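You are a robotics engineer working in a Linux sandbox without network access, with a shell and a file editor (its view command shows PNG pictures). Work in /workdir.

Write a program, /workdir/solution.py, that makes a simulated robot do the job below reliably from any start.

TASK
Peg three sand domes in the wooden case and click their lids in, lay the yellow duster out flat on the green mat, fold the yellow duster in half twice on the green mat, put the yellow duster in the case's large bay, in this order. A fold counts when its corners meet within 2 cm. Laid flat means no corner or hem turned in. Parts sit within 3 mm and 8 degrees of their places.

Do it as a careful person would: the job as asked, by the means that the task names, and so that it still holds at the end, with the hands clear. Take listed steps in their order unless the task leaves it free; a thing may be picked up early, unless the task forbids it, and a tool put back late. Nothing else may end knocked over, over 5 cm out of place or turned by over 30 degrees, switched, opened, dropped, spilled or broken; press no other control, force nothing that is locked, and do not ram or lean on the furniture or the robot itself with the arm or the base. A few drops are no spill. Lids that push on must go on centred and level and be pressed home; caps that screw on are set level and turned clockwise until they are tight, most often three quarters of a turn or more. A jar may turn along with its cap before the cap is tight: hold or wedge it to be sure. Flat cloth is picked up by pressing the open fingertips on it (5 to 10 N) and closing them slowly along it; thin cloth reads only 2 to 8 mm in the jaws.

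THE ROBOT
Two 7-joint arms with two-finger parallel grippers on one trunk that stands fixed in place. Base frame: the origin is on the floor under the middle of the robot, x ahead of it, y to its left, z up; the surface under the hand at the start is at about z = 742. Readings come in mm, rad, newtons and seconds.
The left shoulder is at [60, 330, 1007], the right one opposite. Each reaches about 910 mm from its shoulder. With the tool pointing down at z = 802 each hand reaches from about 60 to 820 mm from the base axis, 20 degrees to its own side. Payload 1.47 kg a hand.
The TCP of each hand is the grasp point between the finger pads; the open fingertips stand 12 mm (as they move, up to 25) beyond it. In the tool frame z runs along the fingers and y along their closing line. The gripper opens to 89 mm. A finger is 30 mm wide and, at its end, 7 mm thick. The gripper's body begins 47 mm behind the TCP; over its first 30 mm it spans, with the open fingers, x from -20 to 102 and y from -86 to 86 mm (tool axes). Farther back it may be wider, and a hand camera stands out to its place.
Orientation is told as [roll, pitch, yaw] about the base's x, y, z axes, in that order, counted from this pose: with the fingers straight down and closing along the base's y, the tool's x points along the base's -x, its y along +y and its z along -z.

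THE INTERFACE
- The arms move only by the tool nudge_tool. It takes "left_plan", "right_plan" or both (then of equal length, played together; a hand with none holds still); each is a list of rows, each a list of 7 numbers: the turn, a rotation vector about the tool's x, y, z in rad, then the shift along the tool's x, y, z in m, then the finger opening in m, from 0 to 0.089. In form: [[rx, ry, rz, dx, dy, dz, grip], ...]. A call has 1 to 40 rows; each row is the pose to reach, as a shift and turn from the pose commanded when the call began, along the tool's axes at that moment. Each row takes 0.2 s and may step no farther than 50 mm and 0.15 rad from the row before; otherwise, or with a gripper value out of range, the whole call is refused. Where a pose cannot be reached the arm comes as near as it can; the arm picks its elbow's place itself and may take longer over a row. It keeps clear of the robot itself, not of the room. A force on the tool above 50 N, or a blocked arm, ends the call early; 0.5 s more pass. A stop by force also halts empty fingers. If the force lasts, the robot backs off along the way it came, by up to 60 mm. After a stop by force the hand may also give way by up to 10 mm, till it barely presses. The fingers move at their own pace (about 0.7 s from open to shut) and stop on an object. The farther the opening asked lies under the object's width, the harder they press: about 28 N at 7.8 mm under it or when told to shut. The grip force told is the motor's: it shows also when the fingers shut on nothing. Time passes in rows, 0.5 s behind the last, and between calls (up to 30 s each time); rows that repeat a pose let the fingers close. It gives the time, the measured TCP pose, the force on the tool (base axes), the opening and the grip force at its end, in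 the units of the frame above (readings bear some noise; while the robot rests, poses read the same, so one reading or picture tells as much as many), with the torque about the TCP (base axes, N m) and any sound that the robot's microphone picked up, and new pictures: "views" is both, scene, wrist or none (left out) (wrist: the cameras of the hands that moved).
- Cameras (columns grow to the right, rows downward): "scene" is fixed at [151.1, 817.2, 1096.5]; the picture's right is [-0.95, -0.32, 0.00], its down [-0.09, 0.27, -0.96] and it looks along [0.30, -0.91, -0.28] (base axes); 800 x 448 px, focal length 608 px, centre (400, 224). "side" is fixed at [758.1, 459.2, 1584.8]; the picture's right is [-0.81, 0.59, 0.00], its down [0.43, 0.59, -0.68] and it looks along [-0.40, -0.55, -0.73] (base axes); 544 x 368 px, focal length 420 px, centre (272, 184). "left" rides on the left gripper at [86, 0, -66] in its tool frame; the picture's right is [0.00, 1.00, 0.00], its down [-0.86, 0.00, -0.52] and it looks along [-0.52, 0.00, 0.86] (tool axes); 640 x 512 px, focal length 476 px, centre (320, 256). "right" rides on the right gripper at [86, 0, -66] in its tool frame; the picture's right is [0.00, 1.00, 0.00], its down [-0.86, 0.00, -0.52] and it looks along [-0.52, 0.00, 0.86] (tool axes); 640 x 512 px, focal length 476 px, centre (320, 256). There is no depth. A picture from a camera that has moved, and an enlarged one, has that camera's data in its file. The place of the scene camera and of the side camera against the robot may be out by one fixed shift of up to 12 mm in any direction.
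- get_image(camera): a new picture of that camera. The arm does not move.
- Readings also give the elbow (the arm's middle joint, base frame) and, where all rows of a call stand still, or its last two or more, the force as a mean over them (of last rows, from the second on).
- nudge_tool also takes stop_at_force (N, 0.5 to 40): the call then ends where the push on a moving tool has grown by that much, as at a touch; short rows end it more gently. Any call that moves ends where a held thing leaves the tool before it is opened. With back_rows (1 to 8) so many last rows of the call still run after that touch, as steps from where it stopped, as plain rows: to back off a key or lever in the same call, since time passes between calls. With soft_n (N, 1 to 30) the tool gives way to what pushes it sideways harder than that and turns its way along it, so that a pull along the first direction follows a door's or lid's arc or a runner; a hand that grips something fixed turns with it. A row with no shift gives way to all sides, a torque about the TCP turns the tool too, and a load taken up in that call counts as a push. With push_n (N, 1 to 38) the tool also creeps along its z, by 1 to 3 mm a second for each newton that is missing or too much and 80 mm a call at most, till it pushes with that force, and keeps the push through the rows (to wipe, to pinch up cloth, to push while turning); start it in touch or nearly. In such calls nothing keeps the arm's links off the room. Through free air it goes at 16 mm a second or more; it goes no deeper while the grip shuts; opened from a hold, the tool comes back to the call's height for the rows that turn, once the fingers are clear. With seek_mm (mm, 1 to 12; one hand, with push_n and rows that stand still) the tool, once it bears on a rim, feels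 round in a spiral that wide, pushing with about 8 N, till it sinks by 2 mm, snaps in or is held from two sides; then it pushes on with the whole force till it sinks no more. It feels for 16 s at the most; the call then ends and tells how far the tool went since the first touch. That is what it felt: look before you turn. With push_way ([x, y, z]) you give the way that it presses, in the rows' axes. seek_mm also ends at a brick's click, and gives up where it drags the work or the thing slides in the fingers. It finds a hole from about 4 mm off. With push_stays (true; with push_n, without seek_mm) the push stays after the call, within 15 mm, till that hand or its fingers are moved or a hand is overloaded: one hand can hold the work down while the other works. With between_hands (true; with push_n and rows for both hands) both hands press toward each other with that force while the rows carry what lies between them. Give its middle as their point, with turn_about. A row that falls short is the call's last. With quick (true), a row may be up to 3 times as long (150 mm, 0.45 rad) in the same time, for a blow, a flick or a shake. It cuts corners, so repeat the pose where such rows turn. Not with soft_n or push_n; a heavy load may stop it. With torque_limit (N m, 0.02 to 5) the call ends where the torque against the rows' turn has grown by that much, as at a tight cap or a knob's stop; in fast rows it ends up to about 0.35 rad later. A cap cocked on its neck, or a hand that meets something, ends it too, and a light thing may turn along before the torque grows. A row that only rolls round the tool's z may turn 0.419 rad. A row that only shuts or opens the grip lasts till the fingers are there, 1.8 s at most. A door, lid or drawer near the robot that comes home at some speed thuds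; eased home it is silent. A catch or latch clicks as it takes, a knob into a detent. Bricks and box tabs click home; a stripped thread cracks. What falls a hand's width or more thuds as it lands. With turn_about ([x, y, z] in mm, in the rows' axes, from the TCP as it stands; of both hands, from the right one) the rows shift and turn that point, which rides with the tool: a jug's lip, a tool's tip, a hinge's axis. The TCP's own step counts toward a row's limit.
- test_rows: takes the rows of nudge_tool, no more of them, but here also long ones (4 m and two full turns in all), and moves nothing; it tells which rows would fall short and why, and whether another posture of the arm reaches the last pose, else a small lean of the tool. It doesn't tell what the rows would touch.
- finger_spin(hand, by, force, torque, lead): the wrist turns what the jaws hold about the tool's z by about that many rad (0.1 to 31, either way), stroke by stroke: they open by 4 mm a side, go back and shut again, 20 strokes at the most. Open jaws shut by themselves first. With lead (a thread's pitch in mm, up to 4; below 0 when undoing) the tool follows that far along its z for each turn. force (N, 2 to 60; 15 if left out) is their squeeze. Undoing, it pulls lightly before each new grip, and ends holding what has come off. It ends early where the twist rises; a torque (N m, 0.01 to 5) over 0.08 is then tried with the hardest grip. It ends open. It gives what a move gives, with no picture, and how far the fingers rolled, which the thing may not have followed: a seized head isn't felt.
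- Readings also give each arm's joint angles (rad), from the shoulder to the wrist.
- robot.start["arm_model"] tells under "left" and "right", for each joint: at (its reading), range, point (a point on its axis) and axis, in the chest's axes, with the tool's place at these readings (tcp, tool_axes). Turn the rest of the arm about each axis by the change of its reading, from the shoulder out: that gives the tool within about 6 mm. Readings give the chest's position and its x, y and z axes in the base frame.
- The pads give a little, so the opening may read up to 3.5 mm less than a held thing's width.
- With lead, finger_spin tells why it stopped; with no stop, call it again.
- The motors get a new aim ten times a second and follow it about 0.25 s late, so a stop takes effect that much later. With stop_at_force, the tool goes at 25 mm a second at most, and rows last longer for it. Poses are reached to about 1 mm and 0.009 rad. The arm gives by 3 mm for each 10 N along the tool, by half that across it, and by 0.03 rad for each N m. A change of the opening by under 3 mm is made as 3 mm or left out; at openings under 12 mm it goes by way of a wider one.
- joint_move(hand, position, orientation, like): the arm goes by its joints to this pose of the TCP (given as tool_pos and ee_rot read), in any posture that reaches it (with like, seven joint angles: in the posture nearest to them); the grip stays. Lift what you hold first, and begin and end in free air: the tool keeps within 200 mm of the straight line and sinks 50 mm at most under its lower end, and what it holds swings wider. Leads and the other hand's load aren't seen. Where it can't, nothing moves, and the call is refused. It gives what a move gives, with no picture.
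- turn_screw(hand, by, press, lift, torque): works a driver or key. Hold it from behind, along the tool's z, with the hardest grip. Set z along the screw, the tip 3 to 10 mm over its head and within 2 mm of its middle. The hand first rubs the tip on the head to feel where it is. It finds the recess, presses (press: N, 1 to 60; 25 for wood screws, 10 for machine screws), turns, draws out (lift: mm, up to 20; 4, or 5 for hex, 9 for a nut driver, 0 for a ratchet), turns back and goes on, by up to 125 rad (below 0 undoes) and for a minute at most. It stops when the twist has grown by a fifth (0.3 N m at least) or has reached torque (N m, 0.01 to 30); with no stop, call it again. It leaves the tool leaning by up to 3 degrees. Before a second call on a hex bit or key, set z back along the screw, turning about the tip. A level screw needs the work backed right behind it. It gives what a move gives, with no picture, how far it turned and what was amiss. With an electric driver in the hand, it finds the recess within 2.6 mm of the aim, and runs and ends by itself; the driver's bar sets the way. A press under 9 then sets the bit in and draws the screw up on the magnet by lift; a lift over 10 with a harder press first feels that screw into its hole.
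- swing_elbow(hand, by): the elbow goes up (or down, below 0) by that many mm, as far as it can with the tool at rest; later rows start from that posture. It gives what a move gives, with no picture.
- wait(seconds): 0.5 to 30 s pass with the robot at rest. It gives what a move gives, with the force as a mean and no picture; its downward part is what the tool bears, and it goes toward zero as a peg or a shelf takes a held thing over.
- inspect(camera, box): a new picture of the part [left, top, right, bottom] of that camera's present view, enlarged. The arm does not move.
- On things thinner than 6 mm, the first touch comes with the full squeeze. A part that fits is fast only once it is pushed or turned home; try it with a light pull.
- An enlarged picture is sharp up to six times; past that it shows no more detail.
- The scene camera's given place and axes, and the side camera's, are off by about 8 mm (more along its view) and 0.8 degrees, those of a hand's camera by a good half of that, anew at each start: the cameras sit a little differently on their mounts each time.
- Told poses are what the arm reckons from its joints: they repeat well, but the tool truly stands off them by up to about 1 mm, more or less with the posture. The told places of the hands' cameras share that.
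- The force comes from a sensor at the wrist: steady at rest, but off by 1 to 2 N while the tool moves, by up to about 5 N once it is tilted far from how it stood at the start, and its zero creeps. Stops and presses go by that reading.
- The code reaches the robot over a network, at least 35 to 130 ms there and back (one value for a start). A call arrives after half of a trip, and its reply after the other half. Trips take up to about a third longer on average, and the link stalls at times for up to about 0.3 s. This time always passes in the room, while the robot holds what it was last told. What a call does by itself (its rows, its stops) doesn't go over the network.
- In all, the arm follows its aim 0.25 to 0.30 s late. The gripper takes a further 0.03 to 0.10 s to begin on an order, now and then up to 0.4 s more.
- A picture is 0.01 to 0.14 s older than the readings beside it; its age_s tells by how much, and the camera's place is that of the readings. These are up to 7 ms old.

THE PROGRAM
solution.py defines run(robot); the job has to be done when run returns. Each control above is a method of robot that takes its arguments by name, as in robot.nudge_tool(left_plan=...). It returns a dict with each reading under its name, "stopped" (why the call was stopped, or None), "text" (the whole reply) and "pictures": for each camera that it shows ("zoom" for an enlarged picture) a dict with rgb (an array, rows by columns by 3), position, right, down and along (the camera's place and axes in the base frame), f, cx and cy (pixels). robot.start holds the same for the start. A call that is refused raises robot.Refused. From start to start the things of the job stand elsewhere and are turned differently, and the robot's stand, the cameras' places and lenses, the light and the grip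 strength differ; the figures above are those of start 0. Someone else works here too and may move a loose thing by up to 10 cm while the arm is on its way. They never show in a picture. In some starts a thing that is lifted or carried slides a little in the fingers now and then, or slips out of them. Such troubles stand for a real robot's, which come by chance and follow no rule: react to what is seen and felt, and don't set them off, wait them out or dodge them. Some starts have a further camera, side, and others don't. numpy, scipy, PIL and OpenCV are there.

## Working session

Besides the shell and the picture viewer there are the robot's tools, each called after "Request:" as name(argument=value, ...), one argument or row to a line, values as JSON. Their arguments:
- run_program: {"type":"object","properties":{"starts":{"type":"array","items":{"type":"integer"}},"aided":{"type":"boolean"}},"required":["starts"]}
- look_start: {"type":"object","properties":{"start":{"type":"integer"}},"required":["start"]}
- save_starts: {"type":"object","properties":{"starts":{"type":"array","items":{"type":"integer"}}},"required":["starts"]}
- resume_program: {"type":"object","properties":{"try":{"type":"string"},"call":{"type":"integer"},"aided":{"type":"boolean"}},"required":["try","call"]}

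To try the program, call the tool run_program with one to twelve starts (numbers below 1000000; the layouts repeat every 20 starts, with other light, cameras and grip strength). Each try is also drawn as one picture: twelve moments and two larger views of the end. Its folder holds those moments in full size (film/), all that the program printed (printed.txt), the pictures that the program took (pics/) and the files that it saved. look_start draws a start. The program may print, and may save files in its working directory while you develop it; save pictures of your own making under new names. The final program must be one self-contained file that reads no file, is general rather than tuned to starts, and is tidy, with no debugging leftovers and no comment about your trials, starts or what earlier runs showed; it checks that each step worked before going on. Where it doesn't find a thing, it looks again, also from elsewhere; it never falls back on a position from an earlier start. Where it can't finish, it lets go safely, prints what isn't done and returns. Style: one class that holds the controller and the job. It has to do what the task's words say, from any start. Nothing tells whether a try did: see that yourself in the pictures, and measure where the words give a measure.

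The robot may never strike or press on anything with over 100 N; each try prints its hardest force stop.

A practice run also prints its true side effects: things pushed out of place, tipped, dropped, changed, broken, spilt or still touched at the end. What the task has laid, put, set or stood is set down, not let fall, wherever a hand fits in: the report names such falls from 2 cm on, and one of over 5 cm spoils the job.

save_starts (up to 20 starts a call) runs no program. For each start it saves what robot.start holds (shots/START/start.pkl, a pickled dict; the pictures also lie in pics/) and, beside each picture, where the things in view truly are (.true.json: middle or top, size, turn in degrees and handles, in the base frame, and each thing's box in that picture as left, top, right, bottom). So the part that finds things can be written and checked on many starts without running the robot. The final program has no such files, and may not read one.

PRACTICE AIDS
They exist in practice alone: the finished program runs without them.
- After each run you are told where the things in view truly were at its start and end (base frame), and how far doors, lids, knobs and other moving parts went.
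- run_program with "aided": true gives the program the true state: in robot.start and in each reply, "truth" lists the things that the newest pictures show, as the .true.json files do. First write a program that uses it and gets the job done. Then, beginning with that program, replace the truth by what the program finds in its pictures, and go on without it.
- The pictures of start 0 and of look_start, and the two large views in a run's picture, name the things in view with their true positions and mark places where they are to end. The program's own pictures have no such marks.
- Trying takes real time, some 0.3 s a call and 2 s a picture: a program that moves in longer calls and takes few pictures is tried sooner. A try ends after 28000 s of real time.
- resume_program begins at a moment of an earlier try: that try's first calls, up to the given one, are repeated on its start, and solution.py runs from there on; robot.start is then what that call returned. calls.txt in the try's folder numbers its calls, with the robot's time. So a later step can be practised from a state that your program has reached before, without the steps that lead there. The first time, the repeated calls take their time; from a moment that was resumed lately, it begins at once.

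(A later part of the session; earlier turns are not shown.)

View /workdir/tmp/a.png

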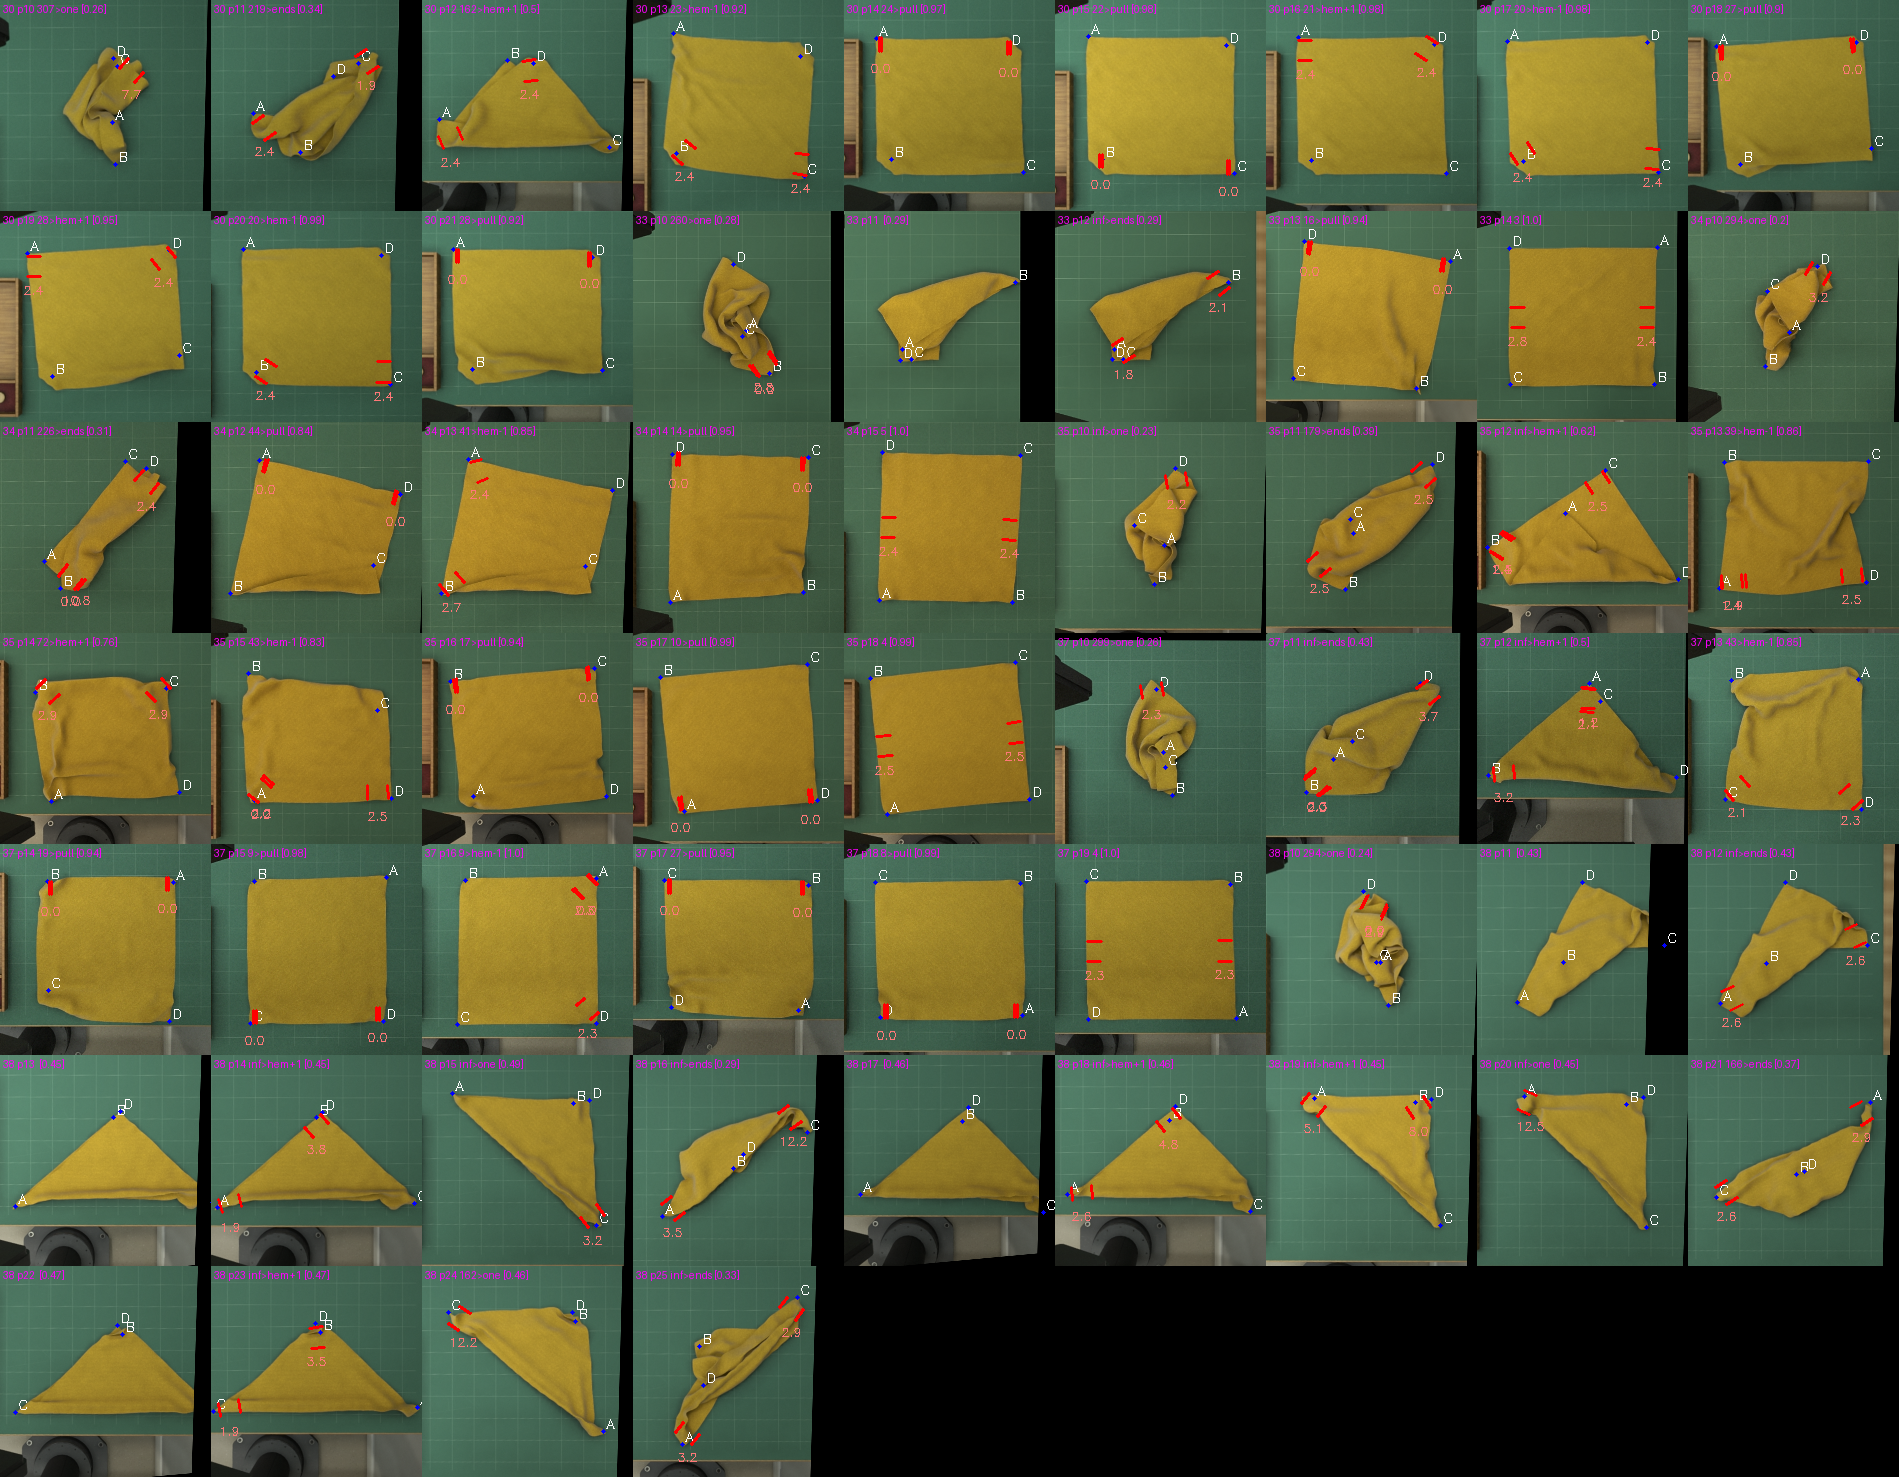

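```bash
cd /workdir; ls; ls src tools; wc -l src/*; cat src/e_cloth.py
```

```text
base.py
cloth1.py
exp1.py
exp2.py
exp3.py
exp4.py
exp5.py
pics
runs
shots
solution.py
src
start0
tmp
tools
src:
a_head.py
a_solid.py
b_job.py
b_motion.py
c_fit.py
c_vision.py
d_0survey.py
d_1parts.py
e_cloth.py
x_cloth.py
x_fold.py
x_full.py
x_parts.py
x_pinch.py
x_survey.py
z_debug.py

tools:
build.sh
cal.py
coarse.py
dims.py
dims2.py
fits.py
grasps.py
grid.py
kin.py
mock.py
mock2.py
montage.py
pinches.py
pr.sh
prof.py
seq.py
spots.py
util.py
   141 src/a_head.py
    26 src/a_solid.py
     3 src/b_job.py
   280 src/b_motion.py
   116 src/c_fit.py
   133 src/c_vision.py
   192 src/d_0survey.py
   331 src/d_1parts.py
   467 src/e_cloth.py
    22 src/x_cloth.py
    26 src/x_fold.py
    45 src/x_full.py
    18 src/x_parts.py
    47 src/x_pinch.py
    42 src/x_survey.py
    37 src/z_debug.py
  1926 total
    # ------------------------------------------------------------------ the duster: looking and pinching

    def rest_pose(self, hand):
        side = 1 if hand == 'left' else -1
        place = np.array([480.0, self.case[1] + 290 if side > 0 else max(self.wall + 230, self.case[1] - 400), 1040.0])
        return place, np.array([self.easy_yaw(hand, place), 0, 0]), 89

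    def find_duster(self, name='top'):
        """Looks down on the mat beside the case, and again from elsewhere until the whole duster shows."""
        over = np.array([self.near_x + 180, self.case[1] - 305])
        for attempt in range(5):
            pose = self.view_pose('right', at(over, TABLE), 560, -1.5 * np.pi)
            self.travel({'left': self.rest_pose('left'), 'right': (*pose, 89)}, 860)
            for h in HANDS:
                self.tidy_arm(h)
            self.open_wide('right')
            shape = self.duster_shape(self.picture('right', name))
            self.cloth_truth()  #dbg
            if shape is not None and shape.cut is None:
                return shape
            self.log('look again', None if shape is None else shape.cut)  #dbg
            aim = shape.cut if shape is not None else self.case[:2] + [100 * attempt - 100, -100]
            over = over + unit(aim - over) * 90
        raise Trouble('the duster is not to be seen whole')

    @staticmethod
    def spot(xy, ridge, inward, opening=40, play=0.0, lean=0.0, cant=0.0, least=1.8, anchored=False, spread=False):
        """A place to pinch: the way its ridge will run (give or take play), the way into the cloth, the hand's lean
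        along the ridge and into the cloth, and the least thickness to expect. Anchored, the inner finger stays put;
        with spread the ridge is smoothed out afterwards."""
        return SimpleNamespace(xy=xy, ridge=ridge, inward=inward, opening=opening, play=play, lean=lean, cant=cant,
                               least=least, anchored=anchored, spread=spread, shut=xy + anchored * inward * opening / 2)

    def pinch_poses(self, hand, spot):
        """The ways in which a hand can stand on a spot with its fingers' faces along the spot's ridge."""
        found = []
        easy = self.easy_yaw(hand, spot.xy)
        tips = UP * tip_length(spot.opening)
        fingers = tips + [[x, s * (spot.opening / 2 + y), z] for x in (-16, 16) for s in (-1, 1) for y, z in ((8, 0), (20, -25))]
        for half_turn, off in itertools.product((0, 1, -1), (0, 0.25, -0.25, 0.5, -0.5, 0.8, -0.8, 1.2, -1.2, 1.57)):
            if abs(off) <= spot.play:
                yaw = easy + wrap(spot.ridge - easy, np.pi) + half_turn * np.pi + off
                cant = spot.cant * spot.inward
                pose = self.best_pose(hand, at(spot.xy, TABLE), yaw, cant + spot.lean * heading(spot.ridge + off),
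                                      cant + np.outer(np.arange(-12, 16) * -0.05, heading(yaw)))
                pose.cost = 2 * pose.cost + abs(off) + 0.15 * abs(yaw - easy)
                axes = axes_of(pose.attitude)
                pose.place = pose.place + axes @ (FINGERTIP - tips)
                outer = pose.place + fingers @ axes.T
                if pose.lack < 6 and (self.ground(outer[:, :2], 6) <= np.maximum(outer[:, 2], TABLE)).all():
                    found.append(pose)
        return sorted(found, key=lambda pose: pose.cost)[:5]

    def hover(self, spots, ways, clear=45):
        """Brings the hands over the first poses of their ways, ready to follow them."""
        self.travel({h: (*self.free_pose(h, way[0].place + UP * clear, way[0].attitude), spots[h].opening) for h, way in ways.items()}, 850)
        for h, way in ways.items():
            self.mind_elbow(h, [(pose.place, pose.attitude) for pose in way] + [(way[-1].place + UP * 60, way[-1].attitude)])

    def pinch(self, spots, ways, clear=45, force=8):
        """Presses the open fingertips on the cloth, shuts them slowly along it and lifts it a little."""
        hands, poses = list(spots), {h: way[0] for h, way in ways.items()}
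        self.hover(spots, ways, clear)
        for h, spot in spots.items():
            spot.outer = -np.sign(axes_of(poses[h].attitude)[:2, 1] @ spot.inward)
        for attempt in range(3):
            openings = {h: min(spots[h].opening + 8 * attempt, 88) for h in hands}
            places = {h: poses[h].place + at(spots[h].inward * 4 * attempt, 0) for h in hands}
            self.play({h: [(places[h] + UP * 25, poses[h].attitude, openings[h]), (places[h] + UP * 5, None, None)]
                       for h in hands}, step=25)
            self.shift(hands, 0, push_n=force, hold=3)
            self.say('press', hands)  #dbg
            steps = int(max(openings.values()) // 9)
            self.play({h: [(self.place[h] + self.outward(h, spots[h]) * spots[h].anchored * (w - openings[h]) / 2, None, w)
                           for w in np.linspace(openings[h], 12, steps)[1:]] for h in hands}, hold=1, push_n=force)
            weak = hands
            for rise in (5, 0, 0):
                self.play({h: [(self.place[h] + UP * rise, None, 7), (None, None, None), (None, None, 0)] for h in weak})
                self.say('shut', weak)  #dbg
                weak = [h for h in weak if self.read(h, 'finger_force') < 14]
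                if not weak:
                    break
            self.lift(hands, 25)
            self.say('lifted', hands)  #dbg
            hands = [h for h in hands if self.read(h, 'width') < spots[h].least]
            if not hands:
                return
            self.log('MISS', hands)  #dbg
            thin = {h: spots[h] for h in hands if self.holds(h)}
            if thin:
                self.shift(thin, -UP * 24, step=13)
                self.spread(thin)
        raise Trouble('a pinch missed')

    def outward(self, hand, spot):
        return axes_of(self.attitude[hand])[:, 1] * spot.outer

    def lift(self, hands, by):
        """Raises the hands, also where something slips from them on the way."""
        try:
            self.shift(hands, UP * by, step=15)
        except Trouble as trouble:
            if 'left the tool' not in str(trouble):
                raise

    def holds(self, hand):
        return self.grip[hand] < 5 and self.read(hand, 'width') > 0.6

    def spread(self, spots):
        """Undoes pinches: the fingers press and open, the outer one alone where the spot is to be spread outward."""
        self.shift(spots, 0, push_n=4, hold=3)
        self.play({h: [(self.place[h] + self.outward(h, spot) * spot.spread * w / 2, None, w)
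                       for w in np.linspace(14, min(spot.opening + 8, 89), 4)] for h, spot in spots.items()}, hold=1, push_n=4)

    def release(self, spots, onward):
        """Lets go of cloth that lies: ridges are spread out, or else tipped over in the way of the drag."""
        spread = {h: spot for h, spot in spots.items() if spot.spread}
        rest = {h: spot for h, spot in spots.items() if not spot.spread}
        self.play({h: [(self.place[h] - UP * 10 - self.outward(h, spot) * self.mode['tuck'] * spot.spread, None, None)]
                   for h, spot in spots.items()}, step=7)
        if spread:
            self.spread(spread)
        if rest:
            self.play({h: [(None, None, 20), (self.place[h] + UP * 6, None, None),
                           (self.place[h] + at(onward * spot.opening * 0.55, 9), None, None)] for h, spot in rest.items()}, step=14)
        self.lift(list(spots), 45)

    def let_go(self):
        """Lays whatever cloth the hands still hold on the middle of the mat, opens them and lifts them clear."""
        holding = [h for h in HANDS if self.holds(h)]
        if len(holding) == 1 and self.fingertip(holding[0])[2] > TABLE + 120:
            other = HANDS[holding[0] == 'left']
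            self.travel({other: self.rest_pose(other)}, 860)
            above = at([self.near_x + 170, self.left_y - 130], self.fingertip(holding[0])[2])
            pose = self.best_pose(holding[0], above, self.attitude[holding[0]][0])
            self.play({holding[0]: [(pose.place, pose.attitude, None)]}, step=35)
        for h in holding:
            tip = self.fingertip(h)
            pose = self.best_pose(h, at(tip, self.ground(tip[:2], 25) + 25), self.attitude[h][0])
            self.play({h: [(pose.place, pose.attitude, None)]}, step=35)
        for h in holding:
            self.shift([h], 0, grip=30, hold=1)
            self.lift([h], 45)

    # ------------------------------------------------------------------ the duster: laying

    def lay_by_one(self, spot):
        """Hangs the duster from one spot and drags it out on the mat, so that a corner trails on the left.
        Gives the place where the hand let go, or None if the spot is out of reach."""
        start, end = np.array([self.near_x + 50, self.left_y - 15]), np.array([self.near_x + 290, self.left_y - 360])
        best = None
        for pose in self.pinch_poses('right', spot):
            yaw = pose.attitude[0]
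            turn = np.clip(self.easy_yaw('right', end) - yaw, -1, 1)
            way = [self.best_pose('right', tip, yaw + turn * s) for s, tip in
                   ((0.2, at(spot.xy, TABLE + 230)), (1, at(start, TABLE + 455)),
                    (1, at((start + end) / 2, TABLE + 230)), (1, at(end, TABLE + 18)))]
            cost = pose.cost + sum(p.cost for p in way) / 4
            if max(p.lack for p in way) < 15 and (best is None or cost < best[0]):
                best = cost, pose, way
        if best is None:
            return None
        _, pose, way = best
        self.pinch({'right': spot}, {'right': [pose] + way}, clear=90)
        self.play({'right': [(p.place, p.attitude, None) for p in way[:2]]}, hold=2)
        self.play({'right': [(p.place, p.attitude, None) for p in way[2:]]}, step=38)
        self.say('laid', ['right'])  #dbg
        self.release({'right': spot}, unit(end - start))
        return end

    @staticmethod
    def lay(middle, angle, drag, length, longest=0.0, from_left=False, floor=TABLE, lean=0.0, clear=0.0):
        """Where a two-handed lay ends, the way it is dragged, and the length that hangs below the hands."""
        return SimpleNamespace(middle=np.asarray(middle, float), angle=angle, drag=np.asarray(drag, float), length=length,
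                               longest=longest, from_left=from_left, floor=floor, lean=lean, clear=clear)

    @staticmethod
    def stations(held, lay, span):
        """The stations from the pinch up to where the cloth hangs, and from there down to where it lies."""
        middle, angle = (held['left'] + held['right']) / 2, bearing(held['left'] - held['right'])
        turn = wrap(lay.angle - angle)
        end = lay.middle - heading(lay.angle) * (span / 2 if lay.from_left else 0)
        hang = end - lay.drag * (lay.length + (10 if lay.clear else 30))
        top = lay.floor + lay.length + 22 + lay.clear
        up = [(middle + (hang - middle) * onward ** 2, angle + turn * onward, TABLE + 25 + (top - TABLE - 25) * rise, turn * onward)
              for onward, rise in (((0, 0.6), (0.2, 1), (0.7, 1), (1, 1)) if lay.clear else ((0.25, 0.34), (0.5, 0.68), (0.75, 1), (1, 1)))]
        down = [(hang + (end - hang) * s, angle + turn, lay.floor + height, turn) for s, height in
                ((0, lay.length + 22), (0.33, lay.length * 0.7), (0.66, lay.length * 0.36), (0.9, 28), (1, 13))]
        return up, down

    def pair_way(self, yaws, stations, span, lean):
        """Both hands' poses at stations (middle, direction from right to left, height, turn from the pinch)."""
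        way = {}
        for h, sign in zip(HANDS, (1, -1)):
            if h in yaws:
                way[h] = [self.best_pose(h, at(middle + sign * heading(angle) * span / 2, z), yaws[h] + turn,
                                         -sign * lean * heading(angle)) for middle, angle, z, turn in stations]
        return way

    def plan_pair(self, spots, lay=None):
        """Chooses how two hands stand on their spots so that both can follow the whole lay; None if they cannot."""
        held = {h: spots[h].shut for h in HANDS}
        near = norm(held['left'] - held['right'])
        choices = {}
        for h in HANDS:
            choices[h] = []
            for pose in self.pinch_poses(h, spots[h]):
                way = [pose]
                for part, span in enumerate((near, max(near, lay.longest - 8)) if lay else ()):
                    way += self.pair_way({h: pose.attitude[0]}, self.stations(held, lay, span)[part], span, lay.lean)[h]
                if max(p.lack for p in way) < 15:
                    choices[h].append((pose.cost + np.mean([p.cost for p in way]), way))
        best = None
        for (left_cost, left), (right_cost, right) in itertools.product(*choices.values()):
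            gap = min(self.arms_gap(a, b) for a, b in zip(left, right))
            cost = left_cost + right_cost + max(20 - gap, 0) / 20
            if gap > -10 and (best is None or cost < best.cost):
                best = SimpleNamespace(cost=cost, gap=gap, spots=spots, lay=lay, ways={'left': left, 'right': right})
        return best

    def lay_by_two(self, plan, slack=1.0):
        """Pinches, hangs the duster taut between the hands and drags it down onto its place."""
        spots, lay = plan.spots, plan.lay
        self.log('plan cost %.2f gap %.0f' % (plan.cost, plan.gap))  #dbg
        self.pinch(spots, plan.ways, force=self.mode['force'])
        yaws = {h: plan.ways[h][0].attitude[0] for h in HANDS}
        held = {h: self.fingertip(h)[:2] for h in HANDS}
        span = norm(held['left'] - held['right']) - slack

        def follow(stations, **options):
            way = self.pair_way(yaws, stations, span, lay.lean)
            self.play({h: [(p.place, p.attitude, None) for p in way[h]] for h in HANDS}, **options)
            if not all(self.holds(h) for h in HANDS):
                raise Trouble('the duster slipped')

        up = self.stations(held, lay, max(span, lay.longest - 40))[0]
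        follow(up, step=40, hold=1)
        self.say('up', HANDS)  #dbg
        if lay.longest > span:
            slack, span = span, lay.longest
            follow(up[-1:], stop_at_force=2.5)
            self.say('taut from %.0f to %.0f' % (slack, norm(self.fingertip('left') - self.fingertip('right'))), HANDS)  #dbg
            span = max(slack, norm(self.fingertip('left') - self.fingertip('right')) - 8)
        down = self.stations(held, lay, span)[1]
        follow(down[:1], hold=2)
        if self.mode['film']: self.picture('left', 'hang'); self.picture('right', 'hang'); self.cloth_truth()  #dbg
        follow(down[1:], step=32)
        self.say('laid', HANDS)  #dbg
        self.release(spots, lay.drag)

    def both_ways(self, a, b):
        """Two places as (left hand's, right hand's), the likelier order first."""
        middle = (a.point + b.point) / 2
        across = perp(sum(unit(middle - self.shoulder[h][:2]) for h in HANDS))
        return [(a, b), (b, a)][::1 if (a.point - b.point) @ across > 0 else -1]

    # ------------------------------------------------------------------ the duster: unfolding

    def tip_near(self, shape, index):
        """The outline's tip at this index, or a blunt one made there."""
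        point = shape.line[index]
        near = [t for t in shape.tips if norm(t.point - point) < 22]
        if not near:
            near = [SimpleNamespace(index=index, point=point, real=0.0, blunt=10.0, inward=unit(shape.centre - point))]
            shape.tips += near
        return min(near, key=lambda t: norm(t.point - point))

    def plan_ends(self, shape, head):
        """A lay by the corner that trailed behind one hand and by the duster's other end."""
        first = self.tip_near(shape, np.argmax(norm(shape.line - head)))
        last = self.tip_near(shape, np.argmax(norm(shape.line - first.point)))
        for left, right in self.both_ways(first, last):
            across = unit(left.point - right.point)
            spots = {h: self.spot(t.point + unit(t.inward + s * across) * 28, bearing(across), s * across, play=1.57)
                     for h, t, s in (('left', left, -1), ('right', right, 1))}
            plan = self.plan_pair(spots, self.lay([self.near_x + 25, self.left_y - 20], np.pi / 2, [-1, 0], 0.92 * SIDE,
                                                  1.35 * SIDE, from_left=True))
            if plan:
                plan.likely = [(np.array([1, 0]), 1.0)] + [
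                    (unit([-0.3, s]), 0.8 if t is first else 0.35) for t, s in ((left, 1), (right, -1))]
                return plan
        return None

    def plan_hem(self, shape, likely):
        """A lay by two neighbouring corners. The outline's tips may be where a fold meets a hem; likely tells in
        which ways the last lay has put true corners outermost, and how surely."""
        openness = np.clip((shape.area / DUSTER.prod() - 0.5) / 0.3, 0.25, 0.8)
        known = [(self.tip_near(shape, np.argmax(shape.line @ way)), value) for way, value in likely]
        for tip in shape.tips:
            tip.trust = max([openness * tip.real] + [value + 0.3 * tip.real for t, value in known if t is tip])
        found = []
        for a, b in itertools.permutations(shape.tips, 2):
            between = np.roll(shape.line, -a.index, 0)[:(b.index - a.index) % len(shape.line)]
            chord = norm(b.point - a.point)
            if 0.6 * SIDE < chord < 1.12 * SIDE and 2 * len(between) < 1.4 * chord:
                bow = abs(cross(between - a.point, unit(b.point - a.point))).max()
                found.append((a.trust + b.trust - bow / 80 - max(abs(chord - 0.97 * SIDE) - 20, 0) / 100, a, b))
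        for score, a, b in sorted(found, key=lambda f: -f[0]):
            self.log('hem', np.round(a.point), np.round(b.point), round(score, 2), round(a.real, 1), round(b.real, 1))  #dbg
            inward = perp(unit(b.point - a.point))
            plans = [self.plan_drag(left, right, inward) for left, right in self.both_ways(a, b) if score > 0.7]
            if any(plans):
                return min(filter(None, plans), key=lambda plan: plan.cost + 0.5 * plan.lay.drag[0])
        return None

    def plan_drag(self, left, right, inward):
        """A lay with the hem ahead and the same face up: turned over, the duster would keep its hem folded back."""
        across = unit(left.point - right.point)
        onward = np.sign(cross(across, inward))
        spots = {'left': self.corner_spot(left, -across, inward), 'right': self.corner_spot(right, across, inward)}
        x = self.near_x + 15 if onward < 0 else max(self.near_x - 25, self.mat[0] + 20) + SIDE + 15
        plan = self.plan_pair(spots, self.lay([x, self.left_y - SIDE / 2 - 8], np.pi / 2, [onward, 0], SIDE - 15, SIDE - 20))
        if plan:
            plan.likely = [(unit([-onward, s]), 0.7) for s in (0.8, -0.8)] + [
                (unit([onward, s]), min(0.4, 0.4 * tip.trust)) for tip, s in ((left, 1), (right, -1))]
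        return plan

    def corner_spot(self, tip, along, inward):
        kind, w = self.mode['ridge'], self.mode['opening']
        if tip.real > 0.5 and kind == 'across':
            return self.spot(tip.corner + along * (10 + w / 2) + inward * 15, bearing(inward), along, w, play=0.5, anchored=True, spread=True)
        if tip.real > 0.5 and kind == 'along':
            return self.spot(tip.corner + along * 17 + inward * (10 + w / 2), bearing(along), inward, w, play=0.5, spread=True)
        if tip.real > 0.5:
            into = unit(along + inward)
            return self.spot(tip.corner + into * (17 + w / 2), bearing(perp(into)), into, w, play=0.8, anchored=True, spread=True)
        into = unit(2 * tip.inward + inward + along)
        return self.spot(tip.point + into * 32, bearing(perp(into)), into, play=1.2, anchored=True, spread=True)

    def single_spots(self, shape):
        """Spots to hang the duster from: the outline's far tips, then any part of its rim."""
        for tip in sorted(shape.tips, key=lambda t: -norm(t.point - shape.centre) * self.random.uniform(0.6, 1)):
            yield self.spot(tip.point + tip.inward * 26, bearing(tip.inward), tip.inward, play=1.57)
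        for point in sorted(shape.line[::15], key=lambda p: norm(p - [450, self.left_y - 150])):
            inward = unit(shape.centre - point)
            yield self.spot(point + inward * 26, bearing(inward), inward, play=1.57)

    def pull_hem(self, square, way):
        """Presses two fingertips on the corners of the hem that faces this way, and draws them outward and apart."""
        k = int(np.argmax((square.corners + np.roll(square.corners, -1, 0)) @ way))
        corners = np.roll(square.corners, -k, 0)
        inward = perp(unit(corners[1] - corners[0]))
        ends = [SimpleNamespace(point=p, blunt=b) for p, b in zip(corners[:2], np.roll(square.blunt, -k))]
        left, right = self.both_ways(*ends)[0]
        across = unit(left.point - right.point)
        spots = {h: self.spot(end.point + unit(inward - s * across) * (17 + end.blunt), bearing(inward), inward, 0, play=0.8)
                 for h, end, s in (('left', left, 1), ('right', right, -1))}
        plan = self.plan_pair(spots)
        if plan is None:
            return False
        room = corners[:2, 0].min() - self.near_x + 5 if way[0] < 0 else self.near_x + 410 - corners[:2, 0].max()
        onward = -inward * np.clip(room, 0, 75)
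        apart = across * (max(square.sides[k - 2] - square.sides[k], 0) + left.blunt + right.blunt + 8) / 2
        for h, s in zip(HANDS, (1, -1)):
            attitude = plan.ways[h][0].attitude
            plan.ways[h].append(self.best_pose(h, at(spots[h].xy + onward + s * apart, TABLE), attitude[0], attitude[1:],
                                               np.outer(np.arange(-15, 16) * 0.05, heading(attitude[0]))))
        self.hover(spots, plan.ways)
        self.play({h: [(start.place + UP * 5, start.attitude, None)] for h, (start, _) in plan.ways.items()}, step=22)
        self.shift(HANDS, 0, push_n=4, hold=3)
        self.say('press', HANDS)  #dbg
        self.play({h: [(self.place[h] + end.place - start.place, end.attitude, None)] for h, (start, end) in plan.ways.items()},
                  step=12, hold=1, push_n=4)
        self.say('pulled', HANDS)  #dbg
        self.lift(HANDS, 45)
        return True

    @staticmethod
    def flaw(square):
        """By how many mm the outline falls short of that of a flat rectangle."""
        if square is None:
            return np.inf
        return max(square.wavy, square.blunt.max() - 2, abs(square.sides[:2] - square.sides[2:]).max() / 2, square.skew / 5,
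                   DUSTER.sum() + 4 - square.sides.sum() / 2)

    def flatten(self):
        """Works the duster open by turns of hanging and dragging it, then smooths it; gives its outline."""
        head, likely, pulls, tries = None, [], [1, -1], 0
        for _ in range(self.mode['rounds']):
            try:
                shape = self.find_duster()
                square = self.square_of(shape)
                flaw = self.flaw(square)
                self.log('ROUND after %.0f' % flaw, 'area', round(shape.area), square and ('sides', np.round(square.sides).tolist(), 'wavy', round(square.wavy), 'blunt', np.round(square.blunt).tolist(), 'skew', round(square.skew)))  #dbg
                if flaw < 7:
                    return square
                if pulls and flaw < (15 if pulls[0] < 0 else 55) + 10 and self.pull_hem(square, np.array([pulls.pop(0), 0])):
                    self.log('DO pull')  #dbg
                    continue
                tries = 0 if shape.area > 0.7 * DUSTER.prod() else tries
                if head is not None:
                    plan, slack = self.plan_ends(shape, head), 25
                else:
                    plan, slack = self.plan_hem(shape, likely) if tries < 3 else None, 4
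                self.log('DO', 'one' if plan is None else 'hem%+d' % plan.lay.drag[0] if head is None else 'ends')  #dbg
                head, likely, pulls = None, [], []
                if plan:
                    tries += 1
                    self.lay_by_two(plan, slack)
                    likely, pulls = plan.likely, [1, -1] if plan.lay.drag[0] < 0 else []
                else:
                    tries = 0
                    head = next((end for end in map(self.lay_by_one, self.single_spots(shape)) if end is not None), None)
            except Trouble as trouble:
                self.log('TROUBLE', trouble)  #dbg
                self.let_go()
        return None

    # ------------------------------------------------------------------ the duster: folding and stowing

    def middle_spots(self, corners, k, inset, aside, lean=0.0, **options):
        """Spots near the ends of the line that halves sides k and k + 2, and a little aside of it."""
        c = np.roll(corners, -k, 0)
        ends = [SimpleNamespace(point=p) for p in ((c[0] + c[1]) / 2, (c[2] + c[3]) / 2)]
        left, right = self.both_ways(*ends)[0]
        across = unit(left.point - right.point)
        return {h: self.spot(end.point - s * across * inset + aside * perp(across), bearing(across), -s * across, lean=-s * lean, **options)
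                for h, end, s in (('left', left, 1), ('right', right, -1))}

    def first_fold(self, square):
        """Lays the halved duster aslant, so that its short middle line lies across both arms' reach."""
        plans = []
        for x, angle, k in itertools.product((0, 40), (2.3, 2.5, 2.7, 2.9), (0, 1)):
            along, drag = heading(angle), -perp(heading(angle))
            width, length = square.sides[k::2].mean() / 2, square.sides[1 - k::2].mean()
            reach = (length * abs(along) + width * abs(drag)) / 2
            centre = np.array([max(self.mat[0] + 20 + reach[0], self.near_x + 110) + x, self.left_y + 40 - reach[1]])
            astray = np.r_[centre + [15, -15], angle - 0.08]
            after = self.plan_second_fold(placed(np.array([[1, 1], [-1, 1], [-1, -1], [1, -1]]) * [length, width] / 2, astray))
            plan = self.plan_pair(self.middle_spots(square.corners, k, 19, self.mode['b1']), self.lay(centre + drag * (width / 2 - 20), angle, drag, width))
            if plan:
                plans.append((plan.cost + (after.cost if after else 3 + 3 * (np.pi - angle)), plan))
        if not plans:
            raise Trouble('the first fold is out of reach')
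        plan = min(plans, key=lambda p: p[0])[1]
        self.log('first fold', np.round(plan.lay.middle), plan.lay.angle, np.round(sorted(p[0] for p in plans)[:3], 2))  #dbg
        self.lay_by_two(plan)
        return plan.lay

    def plan_second_fold(self, c):
        spots = self.middle_spots(c, int(norm(c[2] - c[1]) > norm(c[1] - c[0])), self.mode['inset'], -self.mode['b2'], 0.15, least=self.mode['least2'], opening=self.mode['open2'])
        middle = np.array([self.near_x + 70, self.left_y - 75])
        return self.plan_pair(spots, self.lay(middle, np.pi / 2 - 0.25, -heading(-0.25), SIDE / 2 - 10, floor=TABLE + 3, lean=0.15))

    def second_fold(self, strip):
        plan = self.plan_second_fold(strip.corners)
        if plan is None:
            raise Trouble('the second fold is out of reach')
        self.lay_by_two(plan)
        return plan.lay

    def stow(self, square, way):
        """Scoops up the last fold, which faces this way, at both ends, and drags the duster down into the bay."""
        k = int(np.argmax((square.corners + np.roll(square.corners, -1, 0)) @ way))
        corners = np.roll(square.corners, -k, 0)
        inward = perp(unit(corners[1] - corners[0]))
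        left, right = self.both_ways(*(SimpleNamespace(point=p) for p in corners[:2]))[0]
        across = unit(left.point - right.point)
        opening = self.mode['stow']
        spots = {h: self.spot(end.point - s * across * 26 + inward * (opening / 2 - self.mode['out']), bearing(across), inward, opening,
                              lean=-0.15 * s, cant=self.mode['cant'], least=3.0, anchored=self.mode['anchored'], spread=True)
                 for h, end, s in (('left', left, 1), ('right', right, -1))}
        plan = self.plan_pair(spots, self.lay(placed([BAY_OFFSET - 52, 0], self.case), self.case[2] + np.pi / 2, -heading(self.case[2]),
                                              SIDE / 2 - 25, floor=CASE_FLOOR + 3, lean=0.15, clear=55))
        if plan is None:
            raise Trouble('the bay is out of reach')
        self.lay_by_two(plan)
```

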